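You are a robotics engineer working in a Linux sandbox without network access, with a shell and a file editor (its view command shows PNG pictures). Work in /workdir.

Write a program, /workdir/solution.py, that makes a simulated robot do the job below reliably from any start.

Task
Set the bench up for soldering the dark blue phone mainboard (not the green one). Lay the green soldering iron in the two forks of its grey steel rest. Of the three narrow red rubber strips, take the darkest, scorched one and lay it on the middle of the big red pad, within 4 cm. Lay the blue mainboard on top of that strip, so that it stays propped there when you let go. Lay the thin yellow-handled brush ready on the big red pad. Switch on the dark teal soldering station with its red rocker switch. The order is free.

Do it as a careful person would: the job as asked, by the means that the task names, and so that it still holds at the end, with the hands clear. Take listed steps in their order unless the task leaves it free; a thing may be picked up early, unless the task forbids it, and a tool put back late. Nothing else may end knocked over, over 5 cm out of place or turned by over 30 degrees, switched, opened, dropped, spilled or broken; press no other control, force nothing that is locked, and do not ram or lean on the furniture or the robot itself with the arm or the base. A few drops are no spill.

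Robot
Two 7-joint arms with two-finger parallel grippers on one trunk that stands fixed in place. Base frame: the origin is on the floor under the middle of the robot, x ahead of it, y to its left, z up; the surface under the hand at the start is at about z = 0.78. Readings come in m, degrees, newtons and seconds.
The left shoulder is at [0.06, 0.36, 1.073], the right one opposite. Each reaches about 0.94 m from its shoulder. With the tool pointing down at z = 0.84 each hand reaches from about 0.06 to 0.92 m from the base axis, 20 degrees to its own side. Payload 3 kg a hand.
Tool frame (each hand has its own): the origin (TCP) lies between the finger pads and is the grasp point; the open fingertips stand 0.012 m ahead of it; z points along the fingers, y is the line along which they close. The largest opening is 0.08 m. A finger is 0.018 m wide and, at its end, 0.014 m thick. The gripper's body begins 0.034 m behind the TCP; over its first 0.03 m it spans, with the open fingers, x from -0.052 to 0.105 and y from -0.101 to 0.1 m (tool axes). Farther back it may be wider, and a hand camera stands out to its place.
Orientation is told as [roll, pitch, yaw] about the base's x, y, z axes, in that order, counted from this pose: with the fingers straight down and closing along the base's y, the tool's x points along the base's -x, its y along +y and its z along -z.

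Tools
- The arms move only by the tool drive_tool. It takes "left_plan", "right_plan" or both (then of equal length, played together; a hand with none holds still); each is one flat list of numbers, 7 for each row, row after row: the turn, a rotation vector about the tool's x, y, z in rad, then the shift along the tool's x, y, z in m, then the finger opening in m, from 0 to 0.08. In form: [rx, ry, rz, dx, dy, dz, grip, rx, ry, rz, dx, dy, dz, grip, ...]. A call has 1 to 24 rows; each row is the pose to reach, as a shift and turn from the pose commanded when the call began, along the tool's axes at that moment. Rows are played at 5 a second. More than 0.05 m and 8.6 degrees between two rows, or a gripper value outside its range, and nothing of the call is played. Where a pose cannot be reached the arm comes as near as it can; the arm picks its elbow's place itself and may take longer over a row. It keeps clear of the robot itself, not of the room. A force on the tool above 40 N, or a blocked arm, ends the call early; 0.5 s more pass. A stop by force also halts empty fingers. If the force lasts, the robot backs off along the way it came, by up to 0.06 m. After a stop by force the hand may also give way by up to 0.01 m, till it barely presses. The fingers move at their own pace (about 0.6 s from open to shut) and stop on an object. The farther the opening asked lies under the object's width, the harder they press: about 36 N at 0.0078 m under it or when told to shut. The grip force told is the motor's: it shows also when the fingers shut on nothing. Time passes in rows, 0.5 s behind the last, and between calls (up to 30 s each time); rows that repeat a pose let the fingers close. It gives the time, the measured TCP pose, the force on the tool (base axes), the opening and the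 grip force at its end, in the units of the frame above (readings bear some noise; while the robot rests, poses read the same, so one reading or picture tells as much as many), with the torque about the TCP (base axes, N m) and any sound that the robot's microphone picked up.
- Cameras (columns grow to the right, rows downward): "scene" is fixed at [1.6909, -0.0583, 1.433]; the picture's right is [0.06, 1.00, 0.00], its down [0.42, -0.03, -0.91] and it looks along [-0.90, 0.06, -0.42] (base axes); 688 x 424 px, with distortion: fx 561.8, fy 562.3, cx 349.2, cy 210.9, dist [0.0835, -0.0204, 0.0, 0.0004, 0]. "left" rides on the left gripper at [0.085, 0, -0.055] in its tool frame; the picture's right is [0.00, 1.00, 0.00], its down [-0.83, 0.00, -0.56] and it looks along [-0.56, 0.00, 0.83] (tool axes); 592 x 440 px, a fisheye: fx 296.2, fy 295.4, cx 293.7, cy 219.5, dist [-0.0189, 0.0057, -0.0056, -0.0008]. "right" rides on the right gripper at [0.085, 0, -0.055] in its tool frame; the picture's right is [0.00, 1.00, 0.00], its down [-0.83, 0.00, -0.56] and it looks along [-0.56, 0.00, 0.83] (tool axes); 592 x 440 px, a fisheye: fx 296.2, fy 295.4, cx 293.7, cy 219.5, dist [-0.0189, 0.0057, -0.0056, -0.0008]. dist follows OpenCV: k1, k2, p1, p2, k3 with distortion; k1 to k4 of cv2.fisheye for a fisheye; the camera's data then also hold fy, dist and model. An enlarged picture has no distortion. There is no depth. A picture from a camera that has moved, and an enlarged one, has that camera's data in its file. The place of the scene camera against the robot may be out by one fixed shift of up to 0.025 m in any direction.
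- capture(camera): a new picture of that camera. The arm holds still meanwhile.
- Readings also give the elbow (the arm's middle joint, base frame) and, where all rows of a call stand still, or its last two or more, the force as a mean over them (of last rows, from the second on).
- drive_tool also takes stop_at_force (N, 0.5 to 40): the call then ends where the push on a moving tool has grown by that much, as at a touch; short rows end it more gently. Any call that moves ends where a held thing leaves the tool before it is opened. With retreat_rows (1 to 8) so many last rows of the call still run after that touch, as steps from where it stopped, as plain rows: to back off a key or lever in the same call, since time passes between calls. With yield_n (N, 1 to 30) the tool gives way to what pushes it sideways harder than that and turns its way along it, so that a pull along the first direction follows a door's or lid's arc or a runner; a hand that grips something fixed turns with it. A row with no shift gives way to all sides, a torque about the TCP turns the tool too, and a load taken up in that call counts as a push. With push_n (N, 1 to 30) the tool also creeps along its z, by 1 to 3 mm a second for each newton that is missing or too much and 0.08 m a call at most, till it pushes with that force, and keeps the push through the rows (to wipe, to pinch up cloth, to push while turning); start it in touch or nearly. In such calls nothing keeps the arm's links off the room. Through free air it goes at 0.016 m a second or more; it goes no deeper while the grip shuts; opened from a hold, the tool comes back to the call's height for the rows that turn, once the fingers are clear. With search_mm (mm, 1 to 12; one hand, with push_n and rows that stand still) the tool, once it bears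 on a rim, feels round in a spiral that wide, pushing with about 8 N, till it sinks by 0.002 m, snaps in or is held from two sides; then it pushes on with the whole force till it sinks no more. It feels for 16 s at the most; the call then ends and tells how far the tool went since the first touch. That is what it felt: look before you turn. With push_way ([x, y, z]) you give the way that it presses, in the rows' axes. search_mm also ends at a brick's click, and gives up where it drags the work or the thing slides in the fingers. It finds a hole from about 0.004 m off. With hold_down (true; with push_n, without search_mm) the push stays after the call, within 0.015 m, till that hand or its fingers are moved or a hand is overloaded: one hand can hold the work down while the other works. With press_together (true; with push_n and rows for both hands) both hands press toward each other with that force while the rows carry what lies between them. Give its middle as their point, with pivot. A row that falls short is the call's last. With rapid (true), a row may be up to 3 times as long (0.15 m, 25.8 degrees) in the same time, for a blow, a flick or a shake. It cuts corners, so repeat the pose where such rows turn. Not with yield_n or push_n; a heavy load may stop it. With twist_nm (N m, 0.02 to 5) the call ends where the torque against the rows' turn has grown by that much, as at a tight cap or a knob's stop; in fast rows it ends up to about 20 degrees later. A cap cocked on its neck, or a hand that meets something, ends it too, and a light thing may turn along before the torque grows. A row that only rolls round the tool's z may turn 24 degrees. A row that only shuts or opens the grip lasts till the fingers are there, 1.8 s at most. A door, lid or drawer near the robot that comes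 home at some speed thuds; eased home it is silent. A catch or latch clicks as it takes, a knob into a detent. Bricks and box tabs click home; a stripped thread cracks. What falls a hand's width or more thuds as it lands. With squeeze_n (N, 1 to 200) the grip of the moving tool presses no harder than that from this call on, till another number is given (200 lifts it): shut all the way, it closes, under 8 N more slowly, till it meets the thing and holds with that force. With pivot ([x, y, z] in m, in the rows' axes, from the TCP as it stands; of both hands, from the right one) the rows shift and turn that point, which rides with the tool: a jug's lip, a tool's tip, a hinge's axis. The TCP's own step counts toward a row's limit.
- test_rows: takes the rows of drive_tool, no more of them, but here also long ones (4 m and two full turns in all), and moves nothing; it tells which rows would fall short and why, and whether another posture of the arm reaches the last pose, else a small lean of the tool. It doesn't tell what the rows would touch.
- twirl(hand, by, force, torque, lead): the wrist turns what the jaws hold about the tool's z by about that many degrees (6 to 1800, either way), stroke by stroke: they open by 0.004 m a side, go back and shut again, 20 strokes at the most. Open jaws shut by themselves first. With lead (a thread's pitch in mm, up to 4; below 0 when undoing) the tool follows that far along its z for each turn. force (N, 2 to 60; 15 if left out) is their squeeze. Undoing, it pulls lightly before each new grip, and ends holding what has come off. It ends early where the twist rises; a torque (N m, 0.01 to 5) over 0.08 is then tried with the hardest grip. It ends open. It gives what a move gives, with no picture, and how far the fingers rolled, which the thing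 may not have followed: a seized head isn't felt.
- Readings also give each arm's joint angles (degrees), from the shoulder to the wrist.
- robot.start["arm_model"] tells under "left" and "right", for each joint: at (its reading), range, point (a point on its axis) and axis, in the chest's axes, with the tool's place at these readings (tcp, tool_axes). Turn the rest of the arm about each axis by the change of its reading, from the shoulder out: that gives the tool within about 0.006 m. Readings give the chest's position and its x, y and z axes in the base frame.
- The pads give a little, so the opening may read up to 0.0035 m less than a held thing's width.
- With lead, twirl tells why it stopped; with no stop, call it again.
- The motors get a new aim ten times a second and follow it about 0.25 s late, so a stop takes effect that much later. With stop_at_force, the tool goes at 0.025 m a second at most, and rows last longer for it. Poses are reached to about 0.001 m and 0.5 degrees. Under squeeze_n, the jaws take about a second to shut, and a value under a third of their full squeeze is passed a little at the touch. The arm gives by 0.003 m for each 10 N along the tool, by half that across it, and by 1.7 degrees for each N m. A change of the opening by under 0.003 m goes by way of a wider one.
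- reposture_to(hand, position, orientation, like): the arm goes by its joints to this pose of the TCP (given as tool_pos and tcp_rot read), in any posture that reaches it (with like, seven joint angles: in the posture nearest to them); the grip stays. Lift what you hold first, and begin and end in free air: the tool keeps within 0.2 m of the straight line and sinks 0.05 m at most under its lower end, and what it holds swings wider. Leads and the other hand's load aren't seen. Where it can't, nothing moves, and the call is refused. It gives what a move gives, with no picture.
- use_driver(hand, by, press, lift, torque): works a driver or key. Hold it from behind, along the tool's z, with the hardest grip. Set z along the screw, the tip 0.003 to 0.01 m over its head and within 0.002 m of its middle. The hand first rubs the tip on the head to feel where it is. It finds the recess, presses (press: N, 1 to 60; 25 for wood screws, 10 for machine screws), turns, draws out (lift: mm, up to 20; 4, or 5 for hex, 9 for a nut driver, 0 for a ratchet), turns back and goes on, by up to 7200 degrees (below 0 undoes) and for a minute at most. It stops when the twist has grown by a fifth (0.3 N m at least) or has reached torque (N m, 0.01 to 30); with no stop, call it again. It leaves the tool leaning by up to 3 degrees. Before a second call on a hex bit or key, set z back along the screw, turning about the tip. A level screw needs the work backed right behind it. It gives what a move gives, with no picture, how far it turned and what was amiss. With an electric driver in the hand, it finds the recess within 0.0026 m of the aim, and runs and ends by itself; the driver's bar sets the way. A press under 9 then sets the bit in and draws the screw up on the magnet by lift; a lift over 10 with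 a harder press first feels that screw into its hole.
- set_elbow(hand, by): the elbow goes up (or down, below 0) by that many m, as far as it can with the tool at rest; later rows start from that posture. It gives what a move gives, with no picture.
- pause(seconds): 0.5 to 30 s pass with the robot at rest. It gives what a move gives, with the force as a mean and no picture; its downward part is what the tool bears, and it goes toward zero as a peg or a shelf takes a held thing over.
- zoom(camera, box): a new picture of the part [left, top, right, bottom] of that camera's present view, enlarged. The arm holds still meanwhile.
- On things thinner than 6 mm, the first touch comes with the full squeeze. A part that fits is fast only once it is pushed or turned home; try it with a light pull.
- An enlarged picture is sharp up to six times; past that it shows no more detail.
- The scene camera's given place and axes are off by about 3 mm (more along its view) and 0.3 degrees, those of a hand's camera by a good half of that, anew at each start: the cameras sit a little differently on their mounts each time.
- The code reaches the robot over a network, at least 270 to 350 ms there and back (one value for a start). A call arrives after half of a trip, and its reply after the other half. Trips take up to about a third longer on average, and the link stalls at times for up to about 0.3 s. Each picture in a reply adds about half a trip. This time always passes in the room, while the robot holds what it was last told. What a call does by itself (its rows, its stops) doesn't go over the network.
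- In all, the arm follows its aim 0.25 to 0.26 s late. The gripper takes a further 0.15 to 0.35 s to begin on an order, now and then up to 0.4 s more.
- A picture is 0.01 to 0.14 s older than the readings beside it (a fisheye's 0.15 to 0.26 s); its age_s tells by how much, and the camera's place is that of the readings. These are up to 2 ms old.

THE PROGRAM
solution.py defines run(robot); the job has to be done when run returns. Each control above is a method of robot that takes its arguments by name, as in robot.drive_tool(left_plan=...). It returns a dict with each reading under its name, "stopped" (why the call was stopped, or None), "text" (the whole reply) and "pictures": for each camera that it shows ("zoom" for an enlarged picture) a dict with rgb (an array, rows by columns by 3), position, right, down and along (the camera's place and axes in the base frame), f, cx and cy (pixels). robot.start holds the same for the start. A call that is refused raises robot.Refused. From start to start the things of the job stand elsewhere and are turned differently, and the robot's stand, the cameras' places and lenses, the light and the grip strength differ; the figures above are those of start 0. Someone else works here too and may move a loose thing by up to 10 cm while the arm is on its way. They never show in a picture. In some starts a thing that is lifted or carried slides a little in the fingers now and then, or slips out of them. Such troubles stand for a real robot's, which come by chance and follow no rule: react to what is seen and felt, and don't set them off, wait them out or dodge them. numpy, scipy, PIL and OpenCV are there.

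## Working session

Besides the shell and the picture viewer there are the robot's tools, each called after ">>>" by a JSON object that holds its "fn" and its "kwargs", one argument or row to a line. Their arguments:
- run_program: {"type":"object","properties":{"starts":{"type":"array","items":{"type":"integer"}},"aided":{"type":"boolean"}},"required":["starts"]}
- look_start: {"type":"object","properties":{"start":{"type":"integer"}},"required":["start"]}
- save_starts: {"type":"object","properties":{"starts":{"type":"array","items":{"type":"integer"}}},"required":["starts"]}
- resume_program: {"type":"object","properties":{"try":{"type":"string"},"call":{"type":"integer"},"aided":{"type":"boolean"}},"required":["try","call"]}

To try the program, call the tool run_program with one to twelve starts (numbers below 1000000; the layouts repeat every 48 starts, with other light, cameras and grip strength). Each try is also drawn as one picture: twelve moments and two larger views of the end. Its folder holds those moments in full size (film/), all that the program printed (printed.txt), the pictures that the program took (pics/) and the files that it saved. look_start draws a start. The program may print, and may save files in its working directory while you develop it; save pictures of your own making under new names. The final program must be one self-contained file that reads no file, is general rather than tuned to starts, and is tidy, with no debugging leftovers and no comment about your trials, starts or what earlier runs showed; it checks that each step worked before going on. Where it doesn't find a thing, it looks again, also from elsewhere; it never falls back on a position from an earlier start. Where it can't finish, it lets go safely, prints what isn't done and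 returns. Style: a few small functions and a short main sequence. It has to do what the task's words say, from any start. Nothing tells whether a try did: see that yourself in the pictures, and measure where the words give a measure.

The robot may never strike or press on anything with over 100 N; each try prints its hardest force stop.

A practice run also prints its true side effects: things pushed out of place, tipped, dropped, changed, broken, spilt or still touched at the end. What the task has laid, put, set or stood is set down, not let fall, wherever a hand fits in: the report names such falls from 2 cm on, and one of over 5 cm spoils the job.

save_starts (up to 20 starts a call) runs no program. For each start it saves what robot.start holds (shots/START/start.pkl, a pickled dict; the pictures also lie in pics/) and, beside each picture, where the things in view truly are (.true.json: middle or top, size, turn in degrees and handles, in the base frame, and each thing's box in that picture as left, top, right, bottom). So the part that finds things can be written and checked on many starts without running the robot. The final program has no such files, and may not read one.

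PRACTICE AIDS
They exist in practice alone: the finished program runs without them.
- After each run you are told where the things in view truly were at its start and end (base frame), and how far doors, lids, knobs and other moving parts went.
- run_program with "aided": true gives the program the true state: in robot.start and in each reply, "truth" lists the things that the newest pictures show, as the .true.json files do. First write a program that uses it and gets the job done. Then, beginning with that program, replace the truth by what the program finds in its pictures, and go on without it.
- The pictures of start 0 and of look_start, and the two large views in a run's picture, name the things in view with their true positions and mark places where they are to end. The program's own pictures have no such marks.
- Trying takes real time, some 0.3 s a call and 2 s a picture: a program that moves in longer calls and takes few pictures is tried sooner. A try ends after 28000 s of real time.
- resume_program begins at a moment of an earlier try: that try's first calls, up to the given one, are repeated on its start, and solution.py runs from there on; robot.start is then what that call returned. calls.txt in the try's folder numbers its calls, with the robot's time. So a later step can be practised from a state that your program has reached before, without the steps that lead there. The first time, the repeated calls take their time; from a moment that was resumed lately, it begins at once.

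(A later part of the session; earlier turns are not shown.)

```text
truly, at the start (base frame, m): soldering iron middle [0.271, -0.097, 0.795], turned -101.0 degrees; iron rest top [0.297, -0.255, 0.804], turned -90.0 degrees; scorched rubber block middle [0.359, 0.095, 0.787], turned 0.0 degrees; red soldering pad middle [0.322, -0.03, 0.785], turned -92.0 degrees; blue phone mainboard middle [0.351, 0.048, 0.79], turned -29.0 degrees; yellow flux brush middle [0.588, 0.227, 0.784], turned 90.0 degrees; soldering station switch middle [0.556, -0.218, 0.83], turned to -12.0 degrees (shut -12.0, open 12.0); flux jar lid middle [0.55, 0.09, 0.801], turned -90.0 degrees; board brush middle [0.541, 0.239, 0.786], turned -82.0 degrees; flux jar middle [0.55, 0.09, 0.791], turned -90.0 degrees; tan supply lead middle [0.365, 0.278, 0.845]; solder mask jar lid middle [0.66, 0.135, 0.805], turned -90.0 degrees; fan rotor middle [0.535, -0.48, 0.847], turned to -0.0 degrees (shut 0.0, open 360.0); broken display piece middle [0.448, 0.175, 0.781], turned 0.0 degrees; charger switch middle [0.49, 0.475, 0.987], turned to -12.0 degrees (shut -12.0, open 12.0); white supply lead middle [0.351, 0.28, 0.844]
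truly, at the end (base frame, m): soldering iron middle [0.292, -0.242, 0.811], turned -90.0 degrees; iron rest top [0.297, -0.256, 0.804], turned -90.0 degrees; scorched rubber block middle [0.292, -0.038, 0.792], turned 60.0 degrees; red soldering pad middle [0.322, -0.031, 0.785], turned -92.0 degrees; blue phone mainboard middle [0.286, -0.041, 0.798], turned 151.0 degrees; yellow flux brush middle [0.323, 0.059, 0.792], turned 180.0 degrees; soldering station switch middle [0.556, -0.218, 0.83], turned to 11.9 degrees (shut -12.0, open 12.0); white earbud middle [0.42, 0.019, 0.791], turned -102.0 degrees; white ear tip middle [0.432, 0.052, 0.789], turned -87.0 degrees; earbud cell middle [0.425, 0.054, 0.785], turned -100.0 degrees; earpiece speaker middle [0.407, 0.006, 0.789], turned -66.0 degrees; taped sensor middle [0.425, 0.042, 0.785], turned -94.0 degrees; long rubber block middle [0.367, 0.125, 0.787], turned 0.0 degrees; plastic pry stick middle [0.427, -0.007, 0.79], turned -28.0 degrees; large shield can middle [0.455, 0.059, 0.784], turned -75.0 degrees; square lithium cell middle [0.453, 0.018, 0.785], turned -70.0 degrees
truly, parts that move: soldering station switch turns from -12 (shut) to 12 (open) degrees: -12 at the start, -12 to 11.9 on the way, 11.9 at the end; fan rotor turns from 0 (shut) to 360 (open) degrees: -0 at the start, -0 to -0 on the way, -0 at the end; charger switch turns from -12 (shut) to 12 (open) degrees: -12 at the start, -12 to -12 on the way, -12 at the end; temperature dial turns from 0 (shut) to 240 (open) degrees: 120 at the start, 120 to 120 on the way, 120 at the end; left mat lid turns from 0 (shut) to 130 (open) degrees: -0 at the start, -0 to -0 on the way, -0 at the end; middle mat lid turns from 0 (shut) to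 130 (open) degrees: -0 at the start, -0 to -0 on the way, -0 at the end; right mat lid turns from 0 (shut) to 130 (open) degrees: -0 at the start, -0 to -0 on the way, -0 at the end; tweezers arm turns from 0 (shut) to 5 (open) degrees: -0 at the start, -0 to -0 on the way, -0 at the end
The bench is set up.

start 27: the program ran to its end; ended at 432 s after 167 calls; force stops 0; side effects: none; picture: runs/025_start27/film.png
truly, at the start (base frame, m): soldering iron middle [0.321, -0.097, 0.795], turned -101.0 degrees; iron rest top [0.347, -0.255, 0.804], turned -90.0 degrees; scorched rubber block middle [0.409, 0.095, 0.787], turned 0.0 degrees; red soldering pad middle [0.372, -0.03, 0.785], turned -92.0 degrees; blue phone mainboard middle [0.324, 0.053, 0.79], turned 79.0 degrees; yellow flux brush middle [0.645, 0.25, 0.784], turned -88.0 degrees; soldering station switch middle [0.606, -0.218, 0.83], turned to -12.0 degrees (shut -12.0, open 12.0); tan supply lead middle [0.415, 0.278, 0.845]; white supply lead middle [0.401, 0.28, 0.844]; beige supply lead middle [0.409, 0.288, 0.84]; flux jar lid middle [0.6, 0.09, 0.801], turned -90.0 degrees; broken display piece middle [0.498, 0.175, 0.781], turned 0.0 degrees; curing box lid middle [0.434, -0.321, 0.815], turned to -0.0 degrees (shut 0.0, open 100.0); camera bracket middle [0.506, 0.101, 0.784], turned -92.0 degrees; red supply lead middle [0.388, 0.29, 0.832]; black jack adapter middle [0.492, 0.214, 0.783], turned -98.0 degrees
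truly, at the end (base frame, m): soldering iron middle [0.344, -0.241, 0.811], turned -90.0 degrees; iron rest top [0.347, -0.255, 0.804], turned -90.0 degrees; scorched rubber block middle [0.343, -0.019, 0.792], turned -91.0 degrees; red soldering pad middle [0.372, -0.03, 0.785], turned -92.0 degrees; blue phone mainboard middle [0.342, -0.013, 0.798], turned -93.0 degrees; yellow flux brush middle [0.373, 0.049, 0.792], turned 168.0 degrees; soldering station switch middle [0.606, -0.218, 0.83], turned to 11.8 degrees (shut -12.0, open 12.0); white earbud middle [0.47, 0.019, 0.791], turned -102.0 degrees; white ear tip middle [0.482, 0.052, 0.789], turned -87.0 degrees; earpiece speaker middle [0.457, 0.006, 0.789], turned -66.0 degrees; earbud cell middle [0.475, 0.054, 0.785], turned -101.0 degrees; taped sensor middle [0.475, 0.042, 0.785], turned -94.0 degrees; plastic pry stick middle [0.477, -0.007, 0.79], turned -28.0 degrees; long rubber block middle [0.417, 0.125, 0.787], turned 0.0 degrees; silicone work mat middle [0.414, -0.016, 0.784], turned -92.0 degrees; square lithium cell middle [0.503, 0.019, 0.785], turned -70.0 degrees
truly, parts that move: soldering station switch turns from -12 (shut) to 12 (open) degrees: -12 at the start, -12 to 11.8 on the way, 11.8 at the end; curing box lid turns from 0 (shut) to 100 (open) degrees: -0 at the start, -0 to -0 on the way, -0 at the end; temperature dial turns from 0 (shut) to 240 (open) degrees: 120 at the start, 120 to 120 on the way, 120 at the end; left mat lid turns from 0 (shut) to 130 (open) degrees: -0 at the start, -0 to -0 on the way, -0 at the end; middle mat lid turns from 0 (shut) to 130 (open) degrees: -0 at the start, -0 to -0 on the way, -0 at the end; right mat lid turns from 0 (shut) to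 130 (open) degrees: -0 at the start, -0 to -0 on the way, -0 at the end; tweezers arm turns from 0 (shut) to 5 (open) degrees: -0 at the start, -0 to -0 on the way, -0 at the end; charger switch turns from -12 (shut) to 12 (open) degrees: -12 at the start, -12 to -12 on the way, -12 at the end
The bench is set up.
```

```bash
cd /workdir
cat > dev/lg.sh <<'E'
#!/bin/bash
for r in "$@"; do echo "== $r"; grep "CARRY\|touch\|!!\|jaws 0 \|SLID\|DRAG\|PRINT" /workdir/runs/$r/log.txt | grep -v "as much as was asked" | awk '/jaws 0 /{if(j){j=0;printf " w=%s",$5}else j=1;next} /touch/{printf "   t%s%s%s",$(NF-2),$(NF-1),$NF; next} {printf "\n%s", substr($0,1,170)}' | grep -v "^$" | sed 's/  */ /g; s/, 0, 0, 0.0, /,/' | cut -c1-210; echo; done
E
chmod +x dev/lg.sh; dev/lg.sh 025_start21 025_start53; grep "fit big red pad zoom" runs/025_start21/log.txt | cut -c1-70
```

```text
== 025_start21
 78.3 #30 CARRY left soldering iron 7.65 ((0.015, 0.0), 0,0.012, 0.011) [0.316, -0.025, 0.8, -102.0, 0.0] [0.347, -0.17, 0.816, -91.0, 0.0] t[-0.7,-0.3,0.2] w=0.0106 t[-0.7,-0.0,0.5]
 136.4 #53 SLID [0.3574, 0.1968]
 175.8 #69 CARRY right scorched strip 3.72 ((0.008, 0.0), 0,0.027, 0.011) [0.352, 0.194, 0.8, 180.0, 0.0] [0.343, 0.076, 0.804, 98.0, 0.0] t[-0.0,-1.5,0.3] w=0.0251 t[-0.7,0.4,1.9]
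 206.5 #82 CARRY right blue mainboard 1.67 ((0.012, 0.0), 0,0.0437, 0.011) [0.404, 0.138, 0.8, 95.0, 0.0] [0.342, 0.08, 0.808, 98.0, 0.0] t[0.7,1.3,0.3] w=0.0422 t[1.3,1.6,1.1]
 277.0 #111 CARRY left yellow brush 2.86 ((-0.018, 0.0), 180, -12, 0, 0.0, 0.0071, 0.003) [0.646, 0.368, 0.794, 92.0, -12.0] [0.392, 0.149, 0.802, 9.0, -12.0] t[-0.1,0.0,0.4] w=0.0
 302.6 #120 PRINT brush_on_pad: the fingers did not close well on the yellow brush
 336.0 #136 CARRY left yellow brush 2.16 ((-0.024, 0.0), 180, -12, 0, 0.0, 0.0068, 0.011) [0.622, 0.388, 0.794, 85.0, -12.0] [0.398, 0.149, 0.802, 9.0, -12.0] t[-0.5,0.3,0.4] w=0.0054 t[0.5,-0.7,0.3] t[0.5,1.6,
 422.1 #167 PRINT The bench is set up.

== 025_start53
 79.7 #30 CARRY left soldering iron 7.81 ((0.0, 0.0), 0,0.012, 0.011) [0.367, -0.06, 0.8, -101.0, 0.0] [0.396, -0.204, 0.816, -91.0, 0.0] t[1.4,1.7,0.2] w=0.0108 t[0.9,-0.9,2.0]
 124.0 #48 CARRY left blue mainboard 5.54 ((0.0, 0.0), 90,0.063, 0.011) [0.413, 0.098, 0.8, -117.0, 0.0] [0.475, 0.076, 0.8, -172.0, 0.0] t[-0.1,-0.4,0.3] w=0.0606 t[-0.8,-0.8,0.3]
 179.2 #68 SLID [0.4035, 0.1448]
 193.1 #74 CARRY left scorched strip 2.20 ((0.004, 0.0), 180,0.027, 0.011) [0.4, 0.146, 0.8, -1.0, 0.0] [0.393, 0.033, 0.804, -92.0, 0.0] t[-0.2,-0.6,0.2] w=0.0259 t[0.4,-0.4,2.6]
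 227.8 #88 CARRY left blue mainboard 2.58 ((0.0, 0.006), 90,0.063, 0.011) [0.468, 0.075, 0.8, -171.0, 0.0] [0.386, 0.027, 0.808, -183.0, 0.0] t[0.6,0.4,0.3] w=0.061 t[0.3,-0.4,0.2]
 295.5 #114 CARRY left yellow brush 4.23 ((-0.006, 0.0), 0, 27, 45, 0.0, 0.0077, 0.011) [0.911, 0.296, 0.795, -186.0, 27.0] [0.429, 0.112, 0.803, -182.0, 27.0]
 311.8 #117 !! [0.9114, 0.2961, 0.7951] [0.1, 27.3, 173.9] 0.0401 stopped in row 9 (left hand): the force on the tool passed its limit at 40 N (the readings are from afte t[0.1,-0.2,0.3] w=0.0062 t[-0.6,-0.5,0.
 417.9 #156 PRINT The bench is set up.

  57.2 #21   fit big red pad zoom [0.3725, 0.0665] -92 0.74  
  61.1 #23   fit big red pad zoom [0.3725, 0.0655] -92 0.74  
  69.6 #26   fit big red pad zoom [0.3725, 0.0705] -92 0.75  
 114.5 #46   fit big red pad zoom [0.3725, 0.068] -92 0.77  
 149.8 #58   fit big red pad zoom [0.371, 0.069] -92 0.77  
 153.6 #60   fit big red pad zoom [0.371, 0.069] -92 0.78  
 162.3 #63   fit big red pad zoom [0.372, 0.0665] -92 0.77  
 165.6 #65   fit big red pad zoom [0.372, 0.0675] -92 0.77  
 206.5 #82   fit big red pad zoom [0.372, 0.065] -91 0.76  
 251.0 #99   fit big red pad zoom [0.373, 0.066] -91 0.77  
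 309.9 #124   fit big red pad zoom [0.373, 0.065] -91 0.76  
 373.6 #151   fit big red pad zoom [0.373, 0.066] -91 0.75  
 410.6 #165   fit big red pad zoom [0.373, 0.066] -91 0.75  
 410.6 #165   fit big red pad zoom [0.373, 0.066] -91 0.75  
```

```bash
cd /workdir; wc dev/p*.py; cat dev/p1_vision.py
```

```text
  294  1808 13725 dev/p1_vision.py
  224  1244 10940 dev/p2_motion.py
  420  2401 21061 dev/p3_steps.py
   60   239  3682 dev/p9_debug.py
  998  5692 49408 total
"""Set the bench up for soldering the blue mainboard.

The left hand carries the things and the right hand works the switch. Things are found by fitting
their outlines to top views from the hand cameras, and every step is checked in a new picture.
Lengths are in metres and angles in degrees, in the base frame unless said otherwise.
"""
from collections import namedtuple
from functools import lru_cache, partial
from itertools import product

import cv2
import numpy as np
from scipy import ndimage
from scipy.spatial.transform import Rotation

TABLE = 0.78

Place = namedtuple("Place", "xy yaw")
Cue = namedtuple("Cue", "height outline colour", defaults=[None])  # no colour: edges count
Thing = namedtuple("Thing", "name cues cover", defaults=[None])  # the cover may lie on it


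class Setback(Exception):
    """A move did not go as planned."""


class Impasse(Setback):
    """Trying again will not help."""


# ---------------------------------------------------------------- what the things look like

def box(length, width, x=0.0, y=0.0):
    return np.array([[-1, -1], [1, -1], [1, 1], [-1, 1]]) * [length / 2, width / 2] + [x, y]


def polygon(*millimetres):
    return np.reshape(millimetres, (-1, 2)) / 1000


def rod(*millimetres):
    """Outline of a round thing, from pairs of a position along it and the radius there."""
    side = polygon(*millimetres)
    return np.vstack([side, side[::-1] * [1, -1]])


def tint(hues, saturations, values=(0.12, 1)):
    def mask(rgb):
        hue, saturation, value = cv2.split(cv2.cvtColor(rgb, cv2.COLOR_RGB2HSV))
        return (((hue - hues[0]) % 360 <= hues[1] - hues[0])
                & (saturations[0] <= saturation) & (saturation <= saturations[1])
                & (values[0] <= value) & (value <= values[1]))
    return mask


red = tint((-20, 22), (0.25, 1))
yellow = tint((40, 62), (0.4, 1), (0.35, 1))
green = tint((90, 165), (0.4, 1))
cyan = tint((180, 208), (0.4, 1), (0.3, 1))
blue = tint((195, 240), (0.35, 1))
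teal = tint((90, 250), (0.02, 0.45), (0.12, 0.6))
grey = tint((0, 360), (0, 0.3), (0, 1))


def navy(rgb):
    return (rgb.max(axis=2) < 0.6) & ~red(rgb) & ~cyan(rgb) & ~green(rgb)


def scorched(rgb):
    """Above zero for rubber that is much darker than the rest in the picture, below for the rest."""
    rubber = red(rgb)
    glow = cv2.GaussianBlur(rgb[..., 0] - rgb[..., 2], None, 1)
    usual = np.percentile(glow[rubber], 70) if rubber.any() else 1
    return rubber * np.clip((0.8 - glow / usual) / 0.15, -1, 1)


def gleam(rgb):
    """Above zero for grey spots that are lighter than what lies round them."""
    light = np.log(rgb.mean(axis=2) + 0.03)
    return grey(rgb) * np.clip((light - cv2.GaussianBlur(light, None, 10)) / 0.6, 0, 1)


def coloured(height, outline, colour):
    return [Cue(height, outline), Cue(height, outline, colour)]


PAD = Thing("big red pad", coloured(0.008, polygon(
    -112, 84, 0, 80, 105, 72, 111, -73, 0, -78, -113, -82), red))
BOARD = Thing("blue mainboard", coloured(0.010, polygon(
    -30, 21, 31, 20, 29, -16, 24, -21, -9, -20, -10, -13, -17, -13, -17, -18, -26, -18, -30, -13), navy)
    + [Cue(0.010, box(0.004, 0.008, -0.027, -0.013), cyan),
       Cue(0.010, box(0.010, 0.005, 0.023, -0.017), cyan),
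       Cue(0.010, box(0.007, 0.005, -0.020, -0.0055), blue),
       Cue(0.010, box(0.007, 0.011, 0.0113, -0.016), grey)])
STRIP = Thing("scorched strip", coloured(0.012, box(0.098, 0.027), scorched), BOARD)
IRON = Thing("soldering iron", coloured(0.017, rod(-51, 7.5, -33, 7.5, -31, 6, 52, 5.5, 76, 3.5), green)
             + [Cue(0.012, rod(-100, 1.5, -56, 1.5))])
BRUSH = Thing("yellow brush", coloured(0.005, rod(-68, 2.4, 1, 4, 37, 2.7), yellow)
              + [Cue(0.004, rod(38, 2.6, 59, 2.6, 68, 0))])
FORKS = [(-0.04, 0.0), (0.04, 0.0)]
REST = Thing("iron's rest", 2 * [Cue(0.005, box(0.13, 0.05))]
             + [Cue(0.034, box(0.004, 0.004, x, prong), gleam) for x, _ in FORKS for prong in (-0.0205, 0.0205)])
SWITCH = Thing("station's switch", coloured(0.048, box(0.083, 0.108, 0.0135, 0.033), teal)
               + coloured(0.053, box(0.020, 0.013), red))


# ---------------------------------------------------------------- seeing

def distance(points, xy):
    return np.linalg.norm(points - xy, axis=-1)


def placed(points, place):
    """Points of a thing's own frame, with the thing lying at the place."""
    cos, sin = np.cos(np.radians(place.yaw)), np.sin(np.radians(place.yaw))
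    return np.asarray(points) @ np.array([[cos, sin], [-sin, cos]]) + place.xy


def relative(points, place):
    """Points of the base frame in the frame of a thing lying at the place."""
    return placed(np.asarray(points) - place.xy, Place(0, -place.yaw))


def project(picture, points):
    """Columns and rows of points in a hand camera's picture, and which of them it shows."""
    rays = np.asarray(points) - picture["position"]
    depth = np.maximum(rays @ picture["along"], 1e-6)
    x, y = rays @ picture["right"] / depth, rays @ picture["down"] / depth
    slope = np.maximum(np.hypot(x, y), 1e-9)
    shown = (y < 0.23) & (slope < 1.5)  # above the fingers and inside the lens
    if picture.get("model") == "fisheye":
        angle = np.arctan(slope)
        scale = angle * np.polyval([*picture["dist"][::-1], 1], angle ** 2) / slope
        x, y = x * scale, y * scale
    column = picture["cx"] + x * picture["f"]
    row = picture["cy"] + y * picture.get("fy", picture["f"])
    rows, columns = picture["rgb"].shape[:2]
    shown &= (column >= 0) & (column <= columns - 1) & (row >= 0) & (row <= rows - 1)
    return np.float32(column), np.float32(row), shown


def grid(centre, cells, step):
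    offsets = np.arange(-cells, cells + 1) * step
    return np.dstack(np.meshgrid(offsets, offsets, indexing="ij")) + centre


def top_view(picture, xy, height, colour=None):
    """The picture (or where it has a colour) at a grid of points at a height over the table."""
    column, row, shown = project(picture, np.dstack([xy, np.full(xy.shape[:2], TABLE + height)]))
    image = np.float32(picture["rgb"]) / 255
    if colour:
        image = np.float32(colour(cv2.GaussianBlur(image, None, 0.6)))
    stride = np.median(np.hypot(np.diff(column), np.diff(row)))
    image = cv2.GaussianBlur(image, None, np.clip(0.35 * stride, 0.3, 3))
    return cv2.remap(image, column, row, cv2.INTER_LINEAR, borderMode=cv2.BORDER_REPLICATE), shown


def evidence(picture, xy, cue):
    """Per grid point: the cue's colour, or else the direction of the edge as a doubled angle."""
    view, shown = top_view(picture, xy, cue.height, cue.colour)
    if cue.colour:
        return view * shown
    logs, tensor = np.log(view + 0.03), 0
    for plane in (logs.mean(axis=2), logs[..., 0] - logs[..., 2]):
        dx, dy = np.gradient(plane)
        tensor = tensor + np.dstack([dx * dx - dy * dy, 2 * dx * dy, dx * dx + dy * dy])
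    tensor = cv2.GaussianBlur(tensor, None, 1)
    return np.float32(tensor[..., :2] / (tensor[..., 2:] + 0.04 ** 2) * shown[..., None])


def area(outline, cells, step):
    """Mask of an outline on a grid round the origin."""
    corners = np.int32((outline[:, ::-1] / step + cells) * 16)
    return cv2.fillPoly(np.zeros((2 * cells + 1,) * 2, np.float32), [corners], 1, shift=4)


def stencil(cue, yaw, cells, step):
    """Weights on the evidence: colour inside the outline and not round it, or edges along it."""
    outline = placed(cue.outline, Place(0, yaw))
    if cue.colour:
        inside = area(outline, cells, step)
        rim = cv2.dilate(inside, np.ones((7, 7))) - inside
        return inside / inside.sum() - 0.4 * rim / rim.sum()
    sides = np.roll(outline, -1, axis=0) - outline
    counts = np.int32(np.hypot(*sides.T) / step * 2) + 1
    spots = np.repeat(sides / counts[:, None], counts, axis=0).cumsum(axis=0) + outline[0]
    angles = np.repeat(2 * np.arctan2(sides[:, 1], sides[:, 0]), counts)
    weights = np.zeros((2 * cells + 1, 2 * cells + 1, 2), np.float32)
    np.add.at(weights, tuple(np.int32(np.rint(spots / step) + cells).T),
              -np.c_[np.cos(angles), np.sin(angles)] / len(spots))
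    return weights


def cue_fits(picture, cue, centre, cells, step, yaws, hidden):
    """How well the cue fits at each yaw and grid point, judged by the part of it that is not hidden."""
    size = int(np.hypot(*cue.outline.T).max() / step) + 5
    xy = grid(centre, cells + size, step)
    image = np.atleast_3d(evidence(picture, xy, cue))
    stencils = [np.atleast_3d(stencil(cue, yaw, size, step)) for yaw in yaws]
    seen = np.ones(xy.shape[:2], np.float32) if hidden is None else np.float32(~hidden(xy))
    fits = np.array([cv2.matchTemplate(image * seen[..., None], weights, cv2.TM_CCORR) for weights in stencils])
    if hidden is not None:
        parts = (np.linalg.norm(weights, axis=2) for weights in stencils)
        fits /= np.clip([cv2.matchTemplate(seen, part / part.sum(), cv2.TM_CCORR) for part in parts], 0.4, 1)
    return fits.clip(0.01)


def best_fit(picture, thing, centre, reach, step, yaws, hidden):
    """The place within reach of the centre where all cues of the thing fit best, and how well."""
    cells, fits = int(reach / step), 1
    for cue in thing.cues:
        fits = fits * cue_fits(picture, cue, centre, cells, step, yaws, hidden)
    turn, i, j = np.unravel_index(fits.argmax(), fits.shape)
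    return Place(grid(centre, cells, step)[i, j], yaws[turn]), fits.max() ** (1 / len(thing.cues))


def find(picture, thing, centre, reach, good=0.5):
    """Where the picture shows the thing within reach of the centre, or None."""
    cover = thing.cover and find(picture, thing.cover, centre, reach)
    hidden = partial(covers, thing.cover, cover, margin=0.002) if cover else None
    rough, _ = best_fit(picture, thing, centre, reach, 0.0025, np.arange(-180, 180, 4), hidden)
    place, fit = best_fit(picture, thing, rough.xy, 0.035, 0.001, rough.yaw + np.r_[-4:5, 176:185], hidden)
    return place if fit > good else None


def covers(thing, place, xy, margin=0.0):
    """Which of the points lie within the length and width of the thing at the place, if it has one."""
    if place is None:
        return np.zeros(np.shape(xy)[:-1], bool)
    outline, points = np.vstack([cue.outline for cue in thing.cues]), relative(xy, place)
    return np.all((points + margin >= outline.min(axis=0)) & (points - margin <= outline.max(axis=0)), -1)


class Ground:
    """Which points of a millimetre grid are taken, and how much room there is round the others."""

    def __init__(self, xy, taken):
        self.xy, self.taken = xy, taken
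        self.room = np.float32(ndimage.distance_transform_edt(~taken)) / 1000

    def plus(self, thing, place, margin=0.0):
        return Ground(self.xy, self.taken | covers(thing, place, self.xy, margin))

    def minus(self, thing, place, margin=0.003):
        return Ground(self.xy, self.taken & ~covers(thing, place, self.xy, margin))

    def on(self, thing, place, margin=-0.004):
        return Ground(self.xy, self.taken | ~covers(thing, place, self.xy, margin))

    def crowding(self, points):
        """A cost for each footprint (its points along the last axis but one): 0 free, 2 touching, 8 covered."""
        cells = np.int32((points - self.xy[0, 0]) * 1000 + 0.5).clip(0, len(self.xy) - 1)
        room = self.room[cells[..., 0], cells[..., 1]]
        least = room.min(axis=-1)
        return 1.5 * (1 - least / 0.005).clip(0) ** 2 + 0.5 * np.exp(-least / 0.012) + 6 * (room == 0).mean(axis=-1)


def outlined(view):
    """What has a long sharp outline, as things do and stains and shadows do not."""
    logs = np.log(view + 0.03)
    sharp = abs(cv2.GaussianBlur(logs, None, 0.7) - cv2.GaussianBlur(logs, None, 1.8)).max(axis=2) > 0.06
    parts, _ = ndimage.label(ndimage.binary_closing(sharp, np.ones((3, 3))))
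    things = ndimage.binary_fill_holes((parts > 0) & (np.bincount(parts.ravel())[parts] > 90))
    return ndimage.binary_erosion(things, iterations=2)


def ground_in(picture, pad):
    """The ground that a close picture shows: all is taken that is not bare pad, mat or table."""
    xy = grid(picture["position"][:2], 200, 0.001)
    rubber, mat = (top_view(picture, xy, 0.007, colour)[0] > 0.6 for colour in (red, cyan))
    table = ~outlined(top_view(picture, xy, 0.005)[0])
    near = covers(PAD, pad, xy, 0.08)
    outline = cv2.findNonZero(cv2.erode(np.uint8((rubber | mat) & near), np.ones((5, 5))))
    on_mat = np.zeros(near.shape, np.uint8)
    if outline is not None:
        cv2.fillConvexPoly(on_mat, cv2.convexHull(outline), 1)
    inside, rim = covers(PAD, pad, xy, -0.008), covers(PAD, pad, xy, 0.002)
    level = mat & covers(PAD, pad, xy, (0.2, 0))  # farther out the mat has ribs
    seamless = cv2.morphologyEx(np.uint8(rubber & rim | level), cv2.MORPH_CLOSE, np.ones((5, 5))) > 0
    return Ground(xy, ~np.select([inside, on_mat > 0, near], [rubber, seamless, True], table))


def stereo(first, second, step=0.00125):
    """Points above the table, from two wide pictures taken a little apart at one height."""
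    baseline = (second["position"] - first["position"])[:2]
    length = np.linalg.norm(baseline)
    frame = Place(first["position"][:2], np.degrees(np.arctan2(*baseline[::-1])) - 90)
    xy = placed(grid(0, 480, step), frame)
    (left, shown), (right, _) = top_view(first, xy, 0), top_view(second, xy, 0)
    matcher = cv2.StereoSGBM_create(-int(length / step), 112, 5, 600, 3600, 1, 0, 15, 150, 1)
    shift = matcher.compute(np.uint8(left * 255), np.uint8(right * 255)) / 16 * step
    good = shown & (shift > 0)
    ground = np.c_[xy[good], np.full(good.sum(), TABLE)]
    return ground + (first["position"] - ground) * (shift[good] / (length + shift[good]))[:, None]
```

```bash
cd /workdir; cat dev/p2_motion.py
```

```text
# ---------------------------------------------------------------- moving
# A pose is [x, y, z, yaw, pitch] of the TCP; the pitch is a lean about the line the fingers close on.

TIP = 0.012
CAMERA = np.array([0.085, 0, -0.055])
LOOK_PITCH = 20  # the camera looks straight down at a pitch of 34
OPEN = 0.08


def block(*spans):
    """Points that fill a block, given by its span along each axis."""
    return np.array(list(product(*(np.linspace(a, b, int((b - a) / 0.012) + 2) for a, b in spans))))


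HAND = np.vstack([
    block((-0.022, 0.022), (-0.101, 0.101), (-0.05, -0.034)),
    block((-0.028, 0.028), (-0.101, 0.101), (-0.10, -0.06)),
    block((-0.052, -0.03), (-0.017, 0.017), (-0.082, -0.046)),
    block((0.06, 0.11), (-0.016, 0.016), (-0.09, -0.05)),
    block((-0.044, 0.044), (-0.044, 0.088), (-0.155, -0.10)),
    block((-0.06, 0.06), (-0.06, 0.06), (-0.18, -0.155))])
WRIST = np.vstack([block((-0.035, 0.035), (-0.11, 0.04), (-0.058, -0.058)),  # in base axes
                   block((-0.058, 0.058), (-0.125, 0.058), (-0.03, -0.03))])


@lru_cache
def hand_shape(opening, down_to):
    """Points of the hand in the tool frame, with its fingers down to the given z."""
    return np.vstack([HAND, block((-0.009, 0.009), (-opening / 2 - 0.026, opening / 2 + 0.026), (-0.034, -0.02)),
                      block((-0.009, 0.009), (-opening / 2 - 0.016, opening / 2 + 0.016), (-0.02, down_to))])


@lru_cache
def axes(yaw, pitch):
    return Rotation.from_euler("yz", [pitch, yaw], degrees=True).as_matrix() * [-1, 1, -1]


def at_height(pose, z):
    return np.r_[pose[:2], z, pose[3:]]


def count_near(pose, others, reach, angle):
    return sum(distance((pose - other) / [reach, reach, 0.2, angle, angle], 0) < 1 for other in others)


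def line(start, end, step):
    """Poses from the start (left out) to the end, each within one row's reach of the last."""
    rows = max(np.linalg.norm((end - start)[:3]) / step, np.linalg.norm((end - start)[3:]) / 8, 1)
    return list(np.linspace(start, end, int(np.ceil(rows)) + 1)[1:])


class Relief:
    """How high the bench and the things on it stand, as far as they have been seen."""
    CORNER, STEP = np.array([0.0, -0.8]), 0.004

    def __init__(self):
        self.heights, self.widened = np.full((330, 430), TABLE), {}

    def cells(self, points):
        cells = np.int32((points[:, :2] - self.CORNER) / self.STEP)
        return tuple(cells.clip(0, np.subtract(self.heights.shape, 1)).T)

    def add(self, points):
        seen = np.zeros_like(self.heights)
        np.maximum.at(seen, self.cells(points), points[:, 2])
        self.heights, self.widened = np.maximum(self.heights, ndimage.median_filter(seen, 3)), {}

    def depth(self, points, margin):
        """How deep the points lie in the relief, when that is widened (or narrowed) by the margin."""
        if margin not in self.widened:
            spread = ndimage.maximum_filter if margin > 0 else ndimage.minimum_filter
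            self.widened[margin] = spread(self.heights, 2 * round(abs(margin) / self.STEP) + 1)
        return (self.widened[margin][self.cells(points)] - points[:, 2]).max()


class Arm:
    def __init__(self, robot, side, relief):
        self.robot, self.side, self.relief = robot, side, relief
        self.sign = 1 if side == "left" else -1
        self.shoulder = np.add(robot.start["chest position"], [0.06, 0.36 * self.sign, 0])
        self.mid_yaw, self.opening, self.camera_error, self.blocked = -75 * self.sign, OPEN, None, []
        self.read(robot.start)
        self.first_posture = self.posture

    def read(self, reply):
        roll, pitch, yaw = angles = reply[self.side + "_tcp_rot"]
        self.pose = np.r_[reply[self.side + "_tool_pos"], self.wrapped(yaw), pitch]
        self.axes = Rotation.from_euler("xyz", angles, degrees=True).as_matrix() * [-1, 1, -1]
        self.width, self.posture = reply[self.side + "_width"], reply[self.side + "_joint angles"]
        self.view = None

    def wrapped(self, yaw):
        return (yaw - self.mid_yaw + 180) % 360 - 180 + self.mid_yaw

    def joints(self, pose):
        """Where the last joint and the middle of the wrist are at the pose."""
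        along = axes(*pose[3:])[:, 2]
        last = pose[:3] - 0.207 * along
        across = last - self.shoulder - along * ((last - self.shoulder) @ along)
        return last, last - 0.088 * across / np.linalg.norm(across)

    def points(self, pose, shape):
        """Points of the wrist and of a shape that rides on the tool, at the pose."""
        return np.vstack([self.joints(pose)[1] + WRIST * [1, self.sign, 1], pose[:3] + shape @ axes(*pose[3:]).T])

    def overreach(self, pose):
        """Above zero where the arm would be stretched, cramped or twisted, or has fallen short before."""
        last, wrist = self.joints(pose)
        x, y, _ = last - self.shoulder
        twist = abs(pose[3] - np.degrees(np.arctan2(y, x)) + 45 * self.sign)
        return max(distance(wrist, self.shoulder) - 0.7, (0.32 - np.hypot(x, y)) / 10, (twist - 148) / 100,
                   0.24 - np.hypot(x, y + 0.72 * self.sign), 0.01 * count_near(pose, self.blocked, 0.06, 40))

    def drawn_in(self, pose):
        """The pose, brought towards the shoulder as far as the arm needs."""
        inward = np.r_[self.shoulder[:2] - pose[:2], 0, 0, 0]
        shifted = (pose + share * inward for share in np.arange(0, 0.5, 0.01))
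        return next((near for near in shifted if not self.overreach(near)), pose)

    def row(self, pose):
        turn = Rotation.from_matrix(self.axes.T @ axes(*pose[3:])).as_rotvec()
        return np.r_[turn, (pose - self.pose)[:3] @ self.axes, self.opening]

    def follow(self, poses, **options):
        """Drive through the poses; True if a touch that was asked for ended the move."""
        for first in range(0, len(poses), 20):
            options[self.side + "_plan"] = np.ravel([self.row(p) for p in poses[first:first + 20]]).tolist()
            reply = self.robot.drive_tool(**options)
            self.read(reply)
            if reply["stopped"] and "stop_at_force" in options and "left the tool" not in reply["stopped"]:
                return True
            if reply["stopped"]:
                raise Setback(reply["stopped"])
            if any("out of reach" in key for key in reply):
                self.blocked.append(self.pose)
                raise Setback("a pose is out of reach")
        return False

    def jaws(self, opening, **options):
        self.opening = min(opening, OPEN)
        self.follow([self.pose] * 3, **options)

    def lift(self, height):
        self.follow(line(self.pose, at_height(self.pose, self.pose[2] + height), 0.01))

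    def travel(self, goal, load=np.empty((0, 3)), step=0.04):
        """Rise, pass over what stands between, and come down to the goal as far as it is clear."""
        shape = np.vstack([hand_shape(self.width if len(load) else self.opening, TIP), load])
        level = max(self.pose[2], goal[2])
        across = line(at_height(self.pose, level), at_height(goal, level), step)
        way = np.array([self.pose, *map(self.drawn_in, across), goal])
        needed = [pose[2] + self.relief.depth(self.points(pose, shape), 0.016) + 0.012 for pose in way]
        way[:, 2] = np.maximum(ndimage.maximum_filter1d(needed, 3), way[:, 2])
        stops = [self.pose, *way, at_height(way[-1], max(goal[2], needed[-1]))]
        self.follow([pose for start, end in zip(stops, stops[1:]) for pose in line(start, end, step)]
                    + stops[-1:] * 2)

    def touch(self, pose, force=2):
        """Go down gently at the pose until something is felt."""
        for rise, step in ((0.02, 0.005), (-0.015, 0.003)):
            if self.follow(line(self.pose, at_height(pose, pose[2] + rise), step), stop_at_force=force):
                return
        raise Setback("nothing was felt under the hand")

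    def grasp(self, squeeze):
        """Shut slowly, as the fingertips are dragging on the ground, and only then squeeze."""
        self.jaws(0, squeeze_n=7)
        self.jaws(0, squeeze_n=squeeze)

    def let_go(self, opening):
        self.lift(0.0008)
        self.jaws(opening)
        self.lift(0.03)

    def get_clear(self):
        """Set down whatever is still held, and bring the hand and the elbow up."""
        if self.opening == 0 and self.width > 0.002:
            self.lift(0.001)
            self.follow(line(self.pose, at_height(self.pose, TABLE), 0.003), stop_at_force=2)
            self.lift(0.0008)
            self.jaws(self.width + 0.006)
        self.read(self.robot.set_elbow(hand=self.side, by=0.3))
        self.travel(self.drawn_in(at_height(self.pose, self.pose[2] + 0.03)))

    def look(self, xy, enlarged=True, yaws=None):
        """A picture from right above a point."""
        def pose_for(yaw):
            camera = np.r_[xy, TABLE + (0.31 if enlarged else 0.4)]
            return np.r_[camera - axes(yaw, LOOK_PITCH) @ CAMERA, yaw, LOOK_PITCH]

        if abs(self.posture[2]) > 60:  # the upper arm is winding up, or the elbow has swung out
            self.park()
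        poses = map(pose_for, yaws or range(self.mid_yaw - 120, self.mid_yaw + 121, 15))
        easiest = min(poses, key=lambda pose: 1e4 * self.overreach(pose) + abs(pose[3] - self.pose[3]))
        self.opening = OPEN
        self.travel(self.drawn_in(easiest))
        if enlarged:
            lens = self.robot.start["pictures"][self.side]
            below = int(lens["cx"]), max(int(lens["cy"] - lens["f"] * np.radians(34 - LOOK_PITCH)), 135)
            reply = self.robot.zoom(camera=self.side, box=[n + side for side in (-135, 135) for n in below])
        else:
            reply = self.robot.capture(camera=self.side)
        picture = dict(reply["pictures"]["zoom" if enlarged else self.side])
        if self.camera_error is not None:
            picture["position"] = picture["position"] - [*placed(self.camera_error, Place(0, self.pose[3])), 0]
        self.view = picture if enlarged else None
        return picture

    def calibrate(self, thing, xy):
        """Learn the camera's sideways error from how a thing seems to shift when the hand turns round."""
        yaws = sorted((self.mid_yaw - 90, self.mid_yaw + 90), key=lambda yaw: abs(yaw - self.pose[3]))
        first, second = (find(self.look(xy, yaws=[yaw]), thing, xy, 0.02) for yaw in yaws)
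        if first and second and distance(second.xy, first.xy) < 0.015:
            self.camera_error, self.view = relative(second.xy, Place(first.xy, yaws[1])) / 2, None

    def park(self):
        """Go high to the side, and take up the posture that the arm began in."""
        aside = [0.48, 0.5 * self.sign, TABLE + 0.42]
        self.travel(self.drawn_in(at_height(self.pose, aside[2])))
        self.read(self.robot.reposture_to(hand=self.side, position=aside, orientation=[0, 0, 0],
                                          like=list(self.first_posture)))
```

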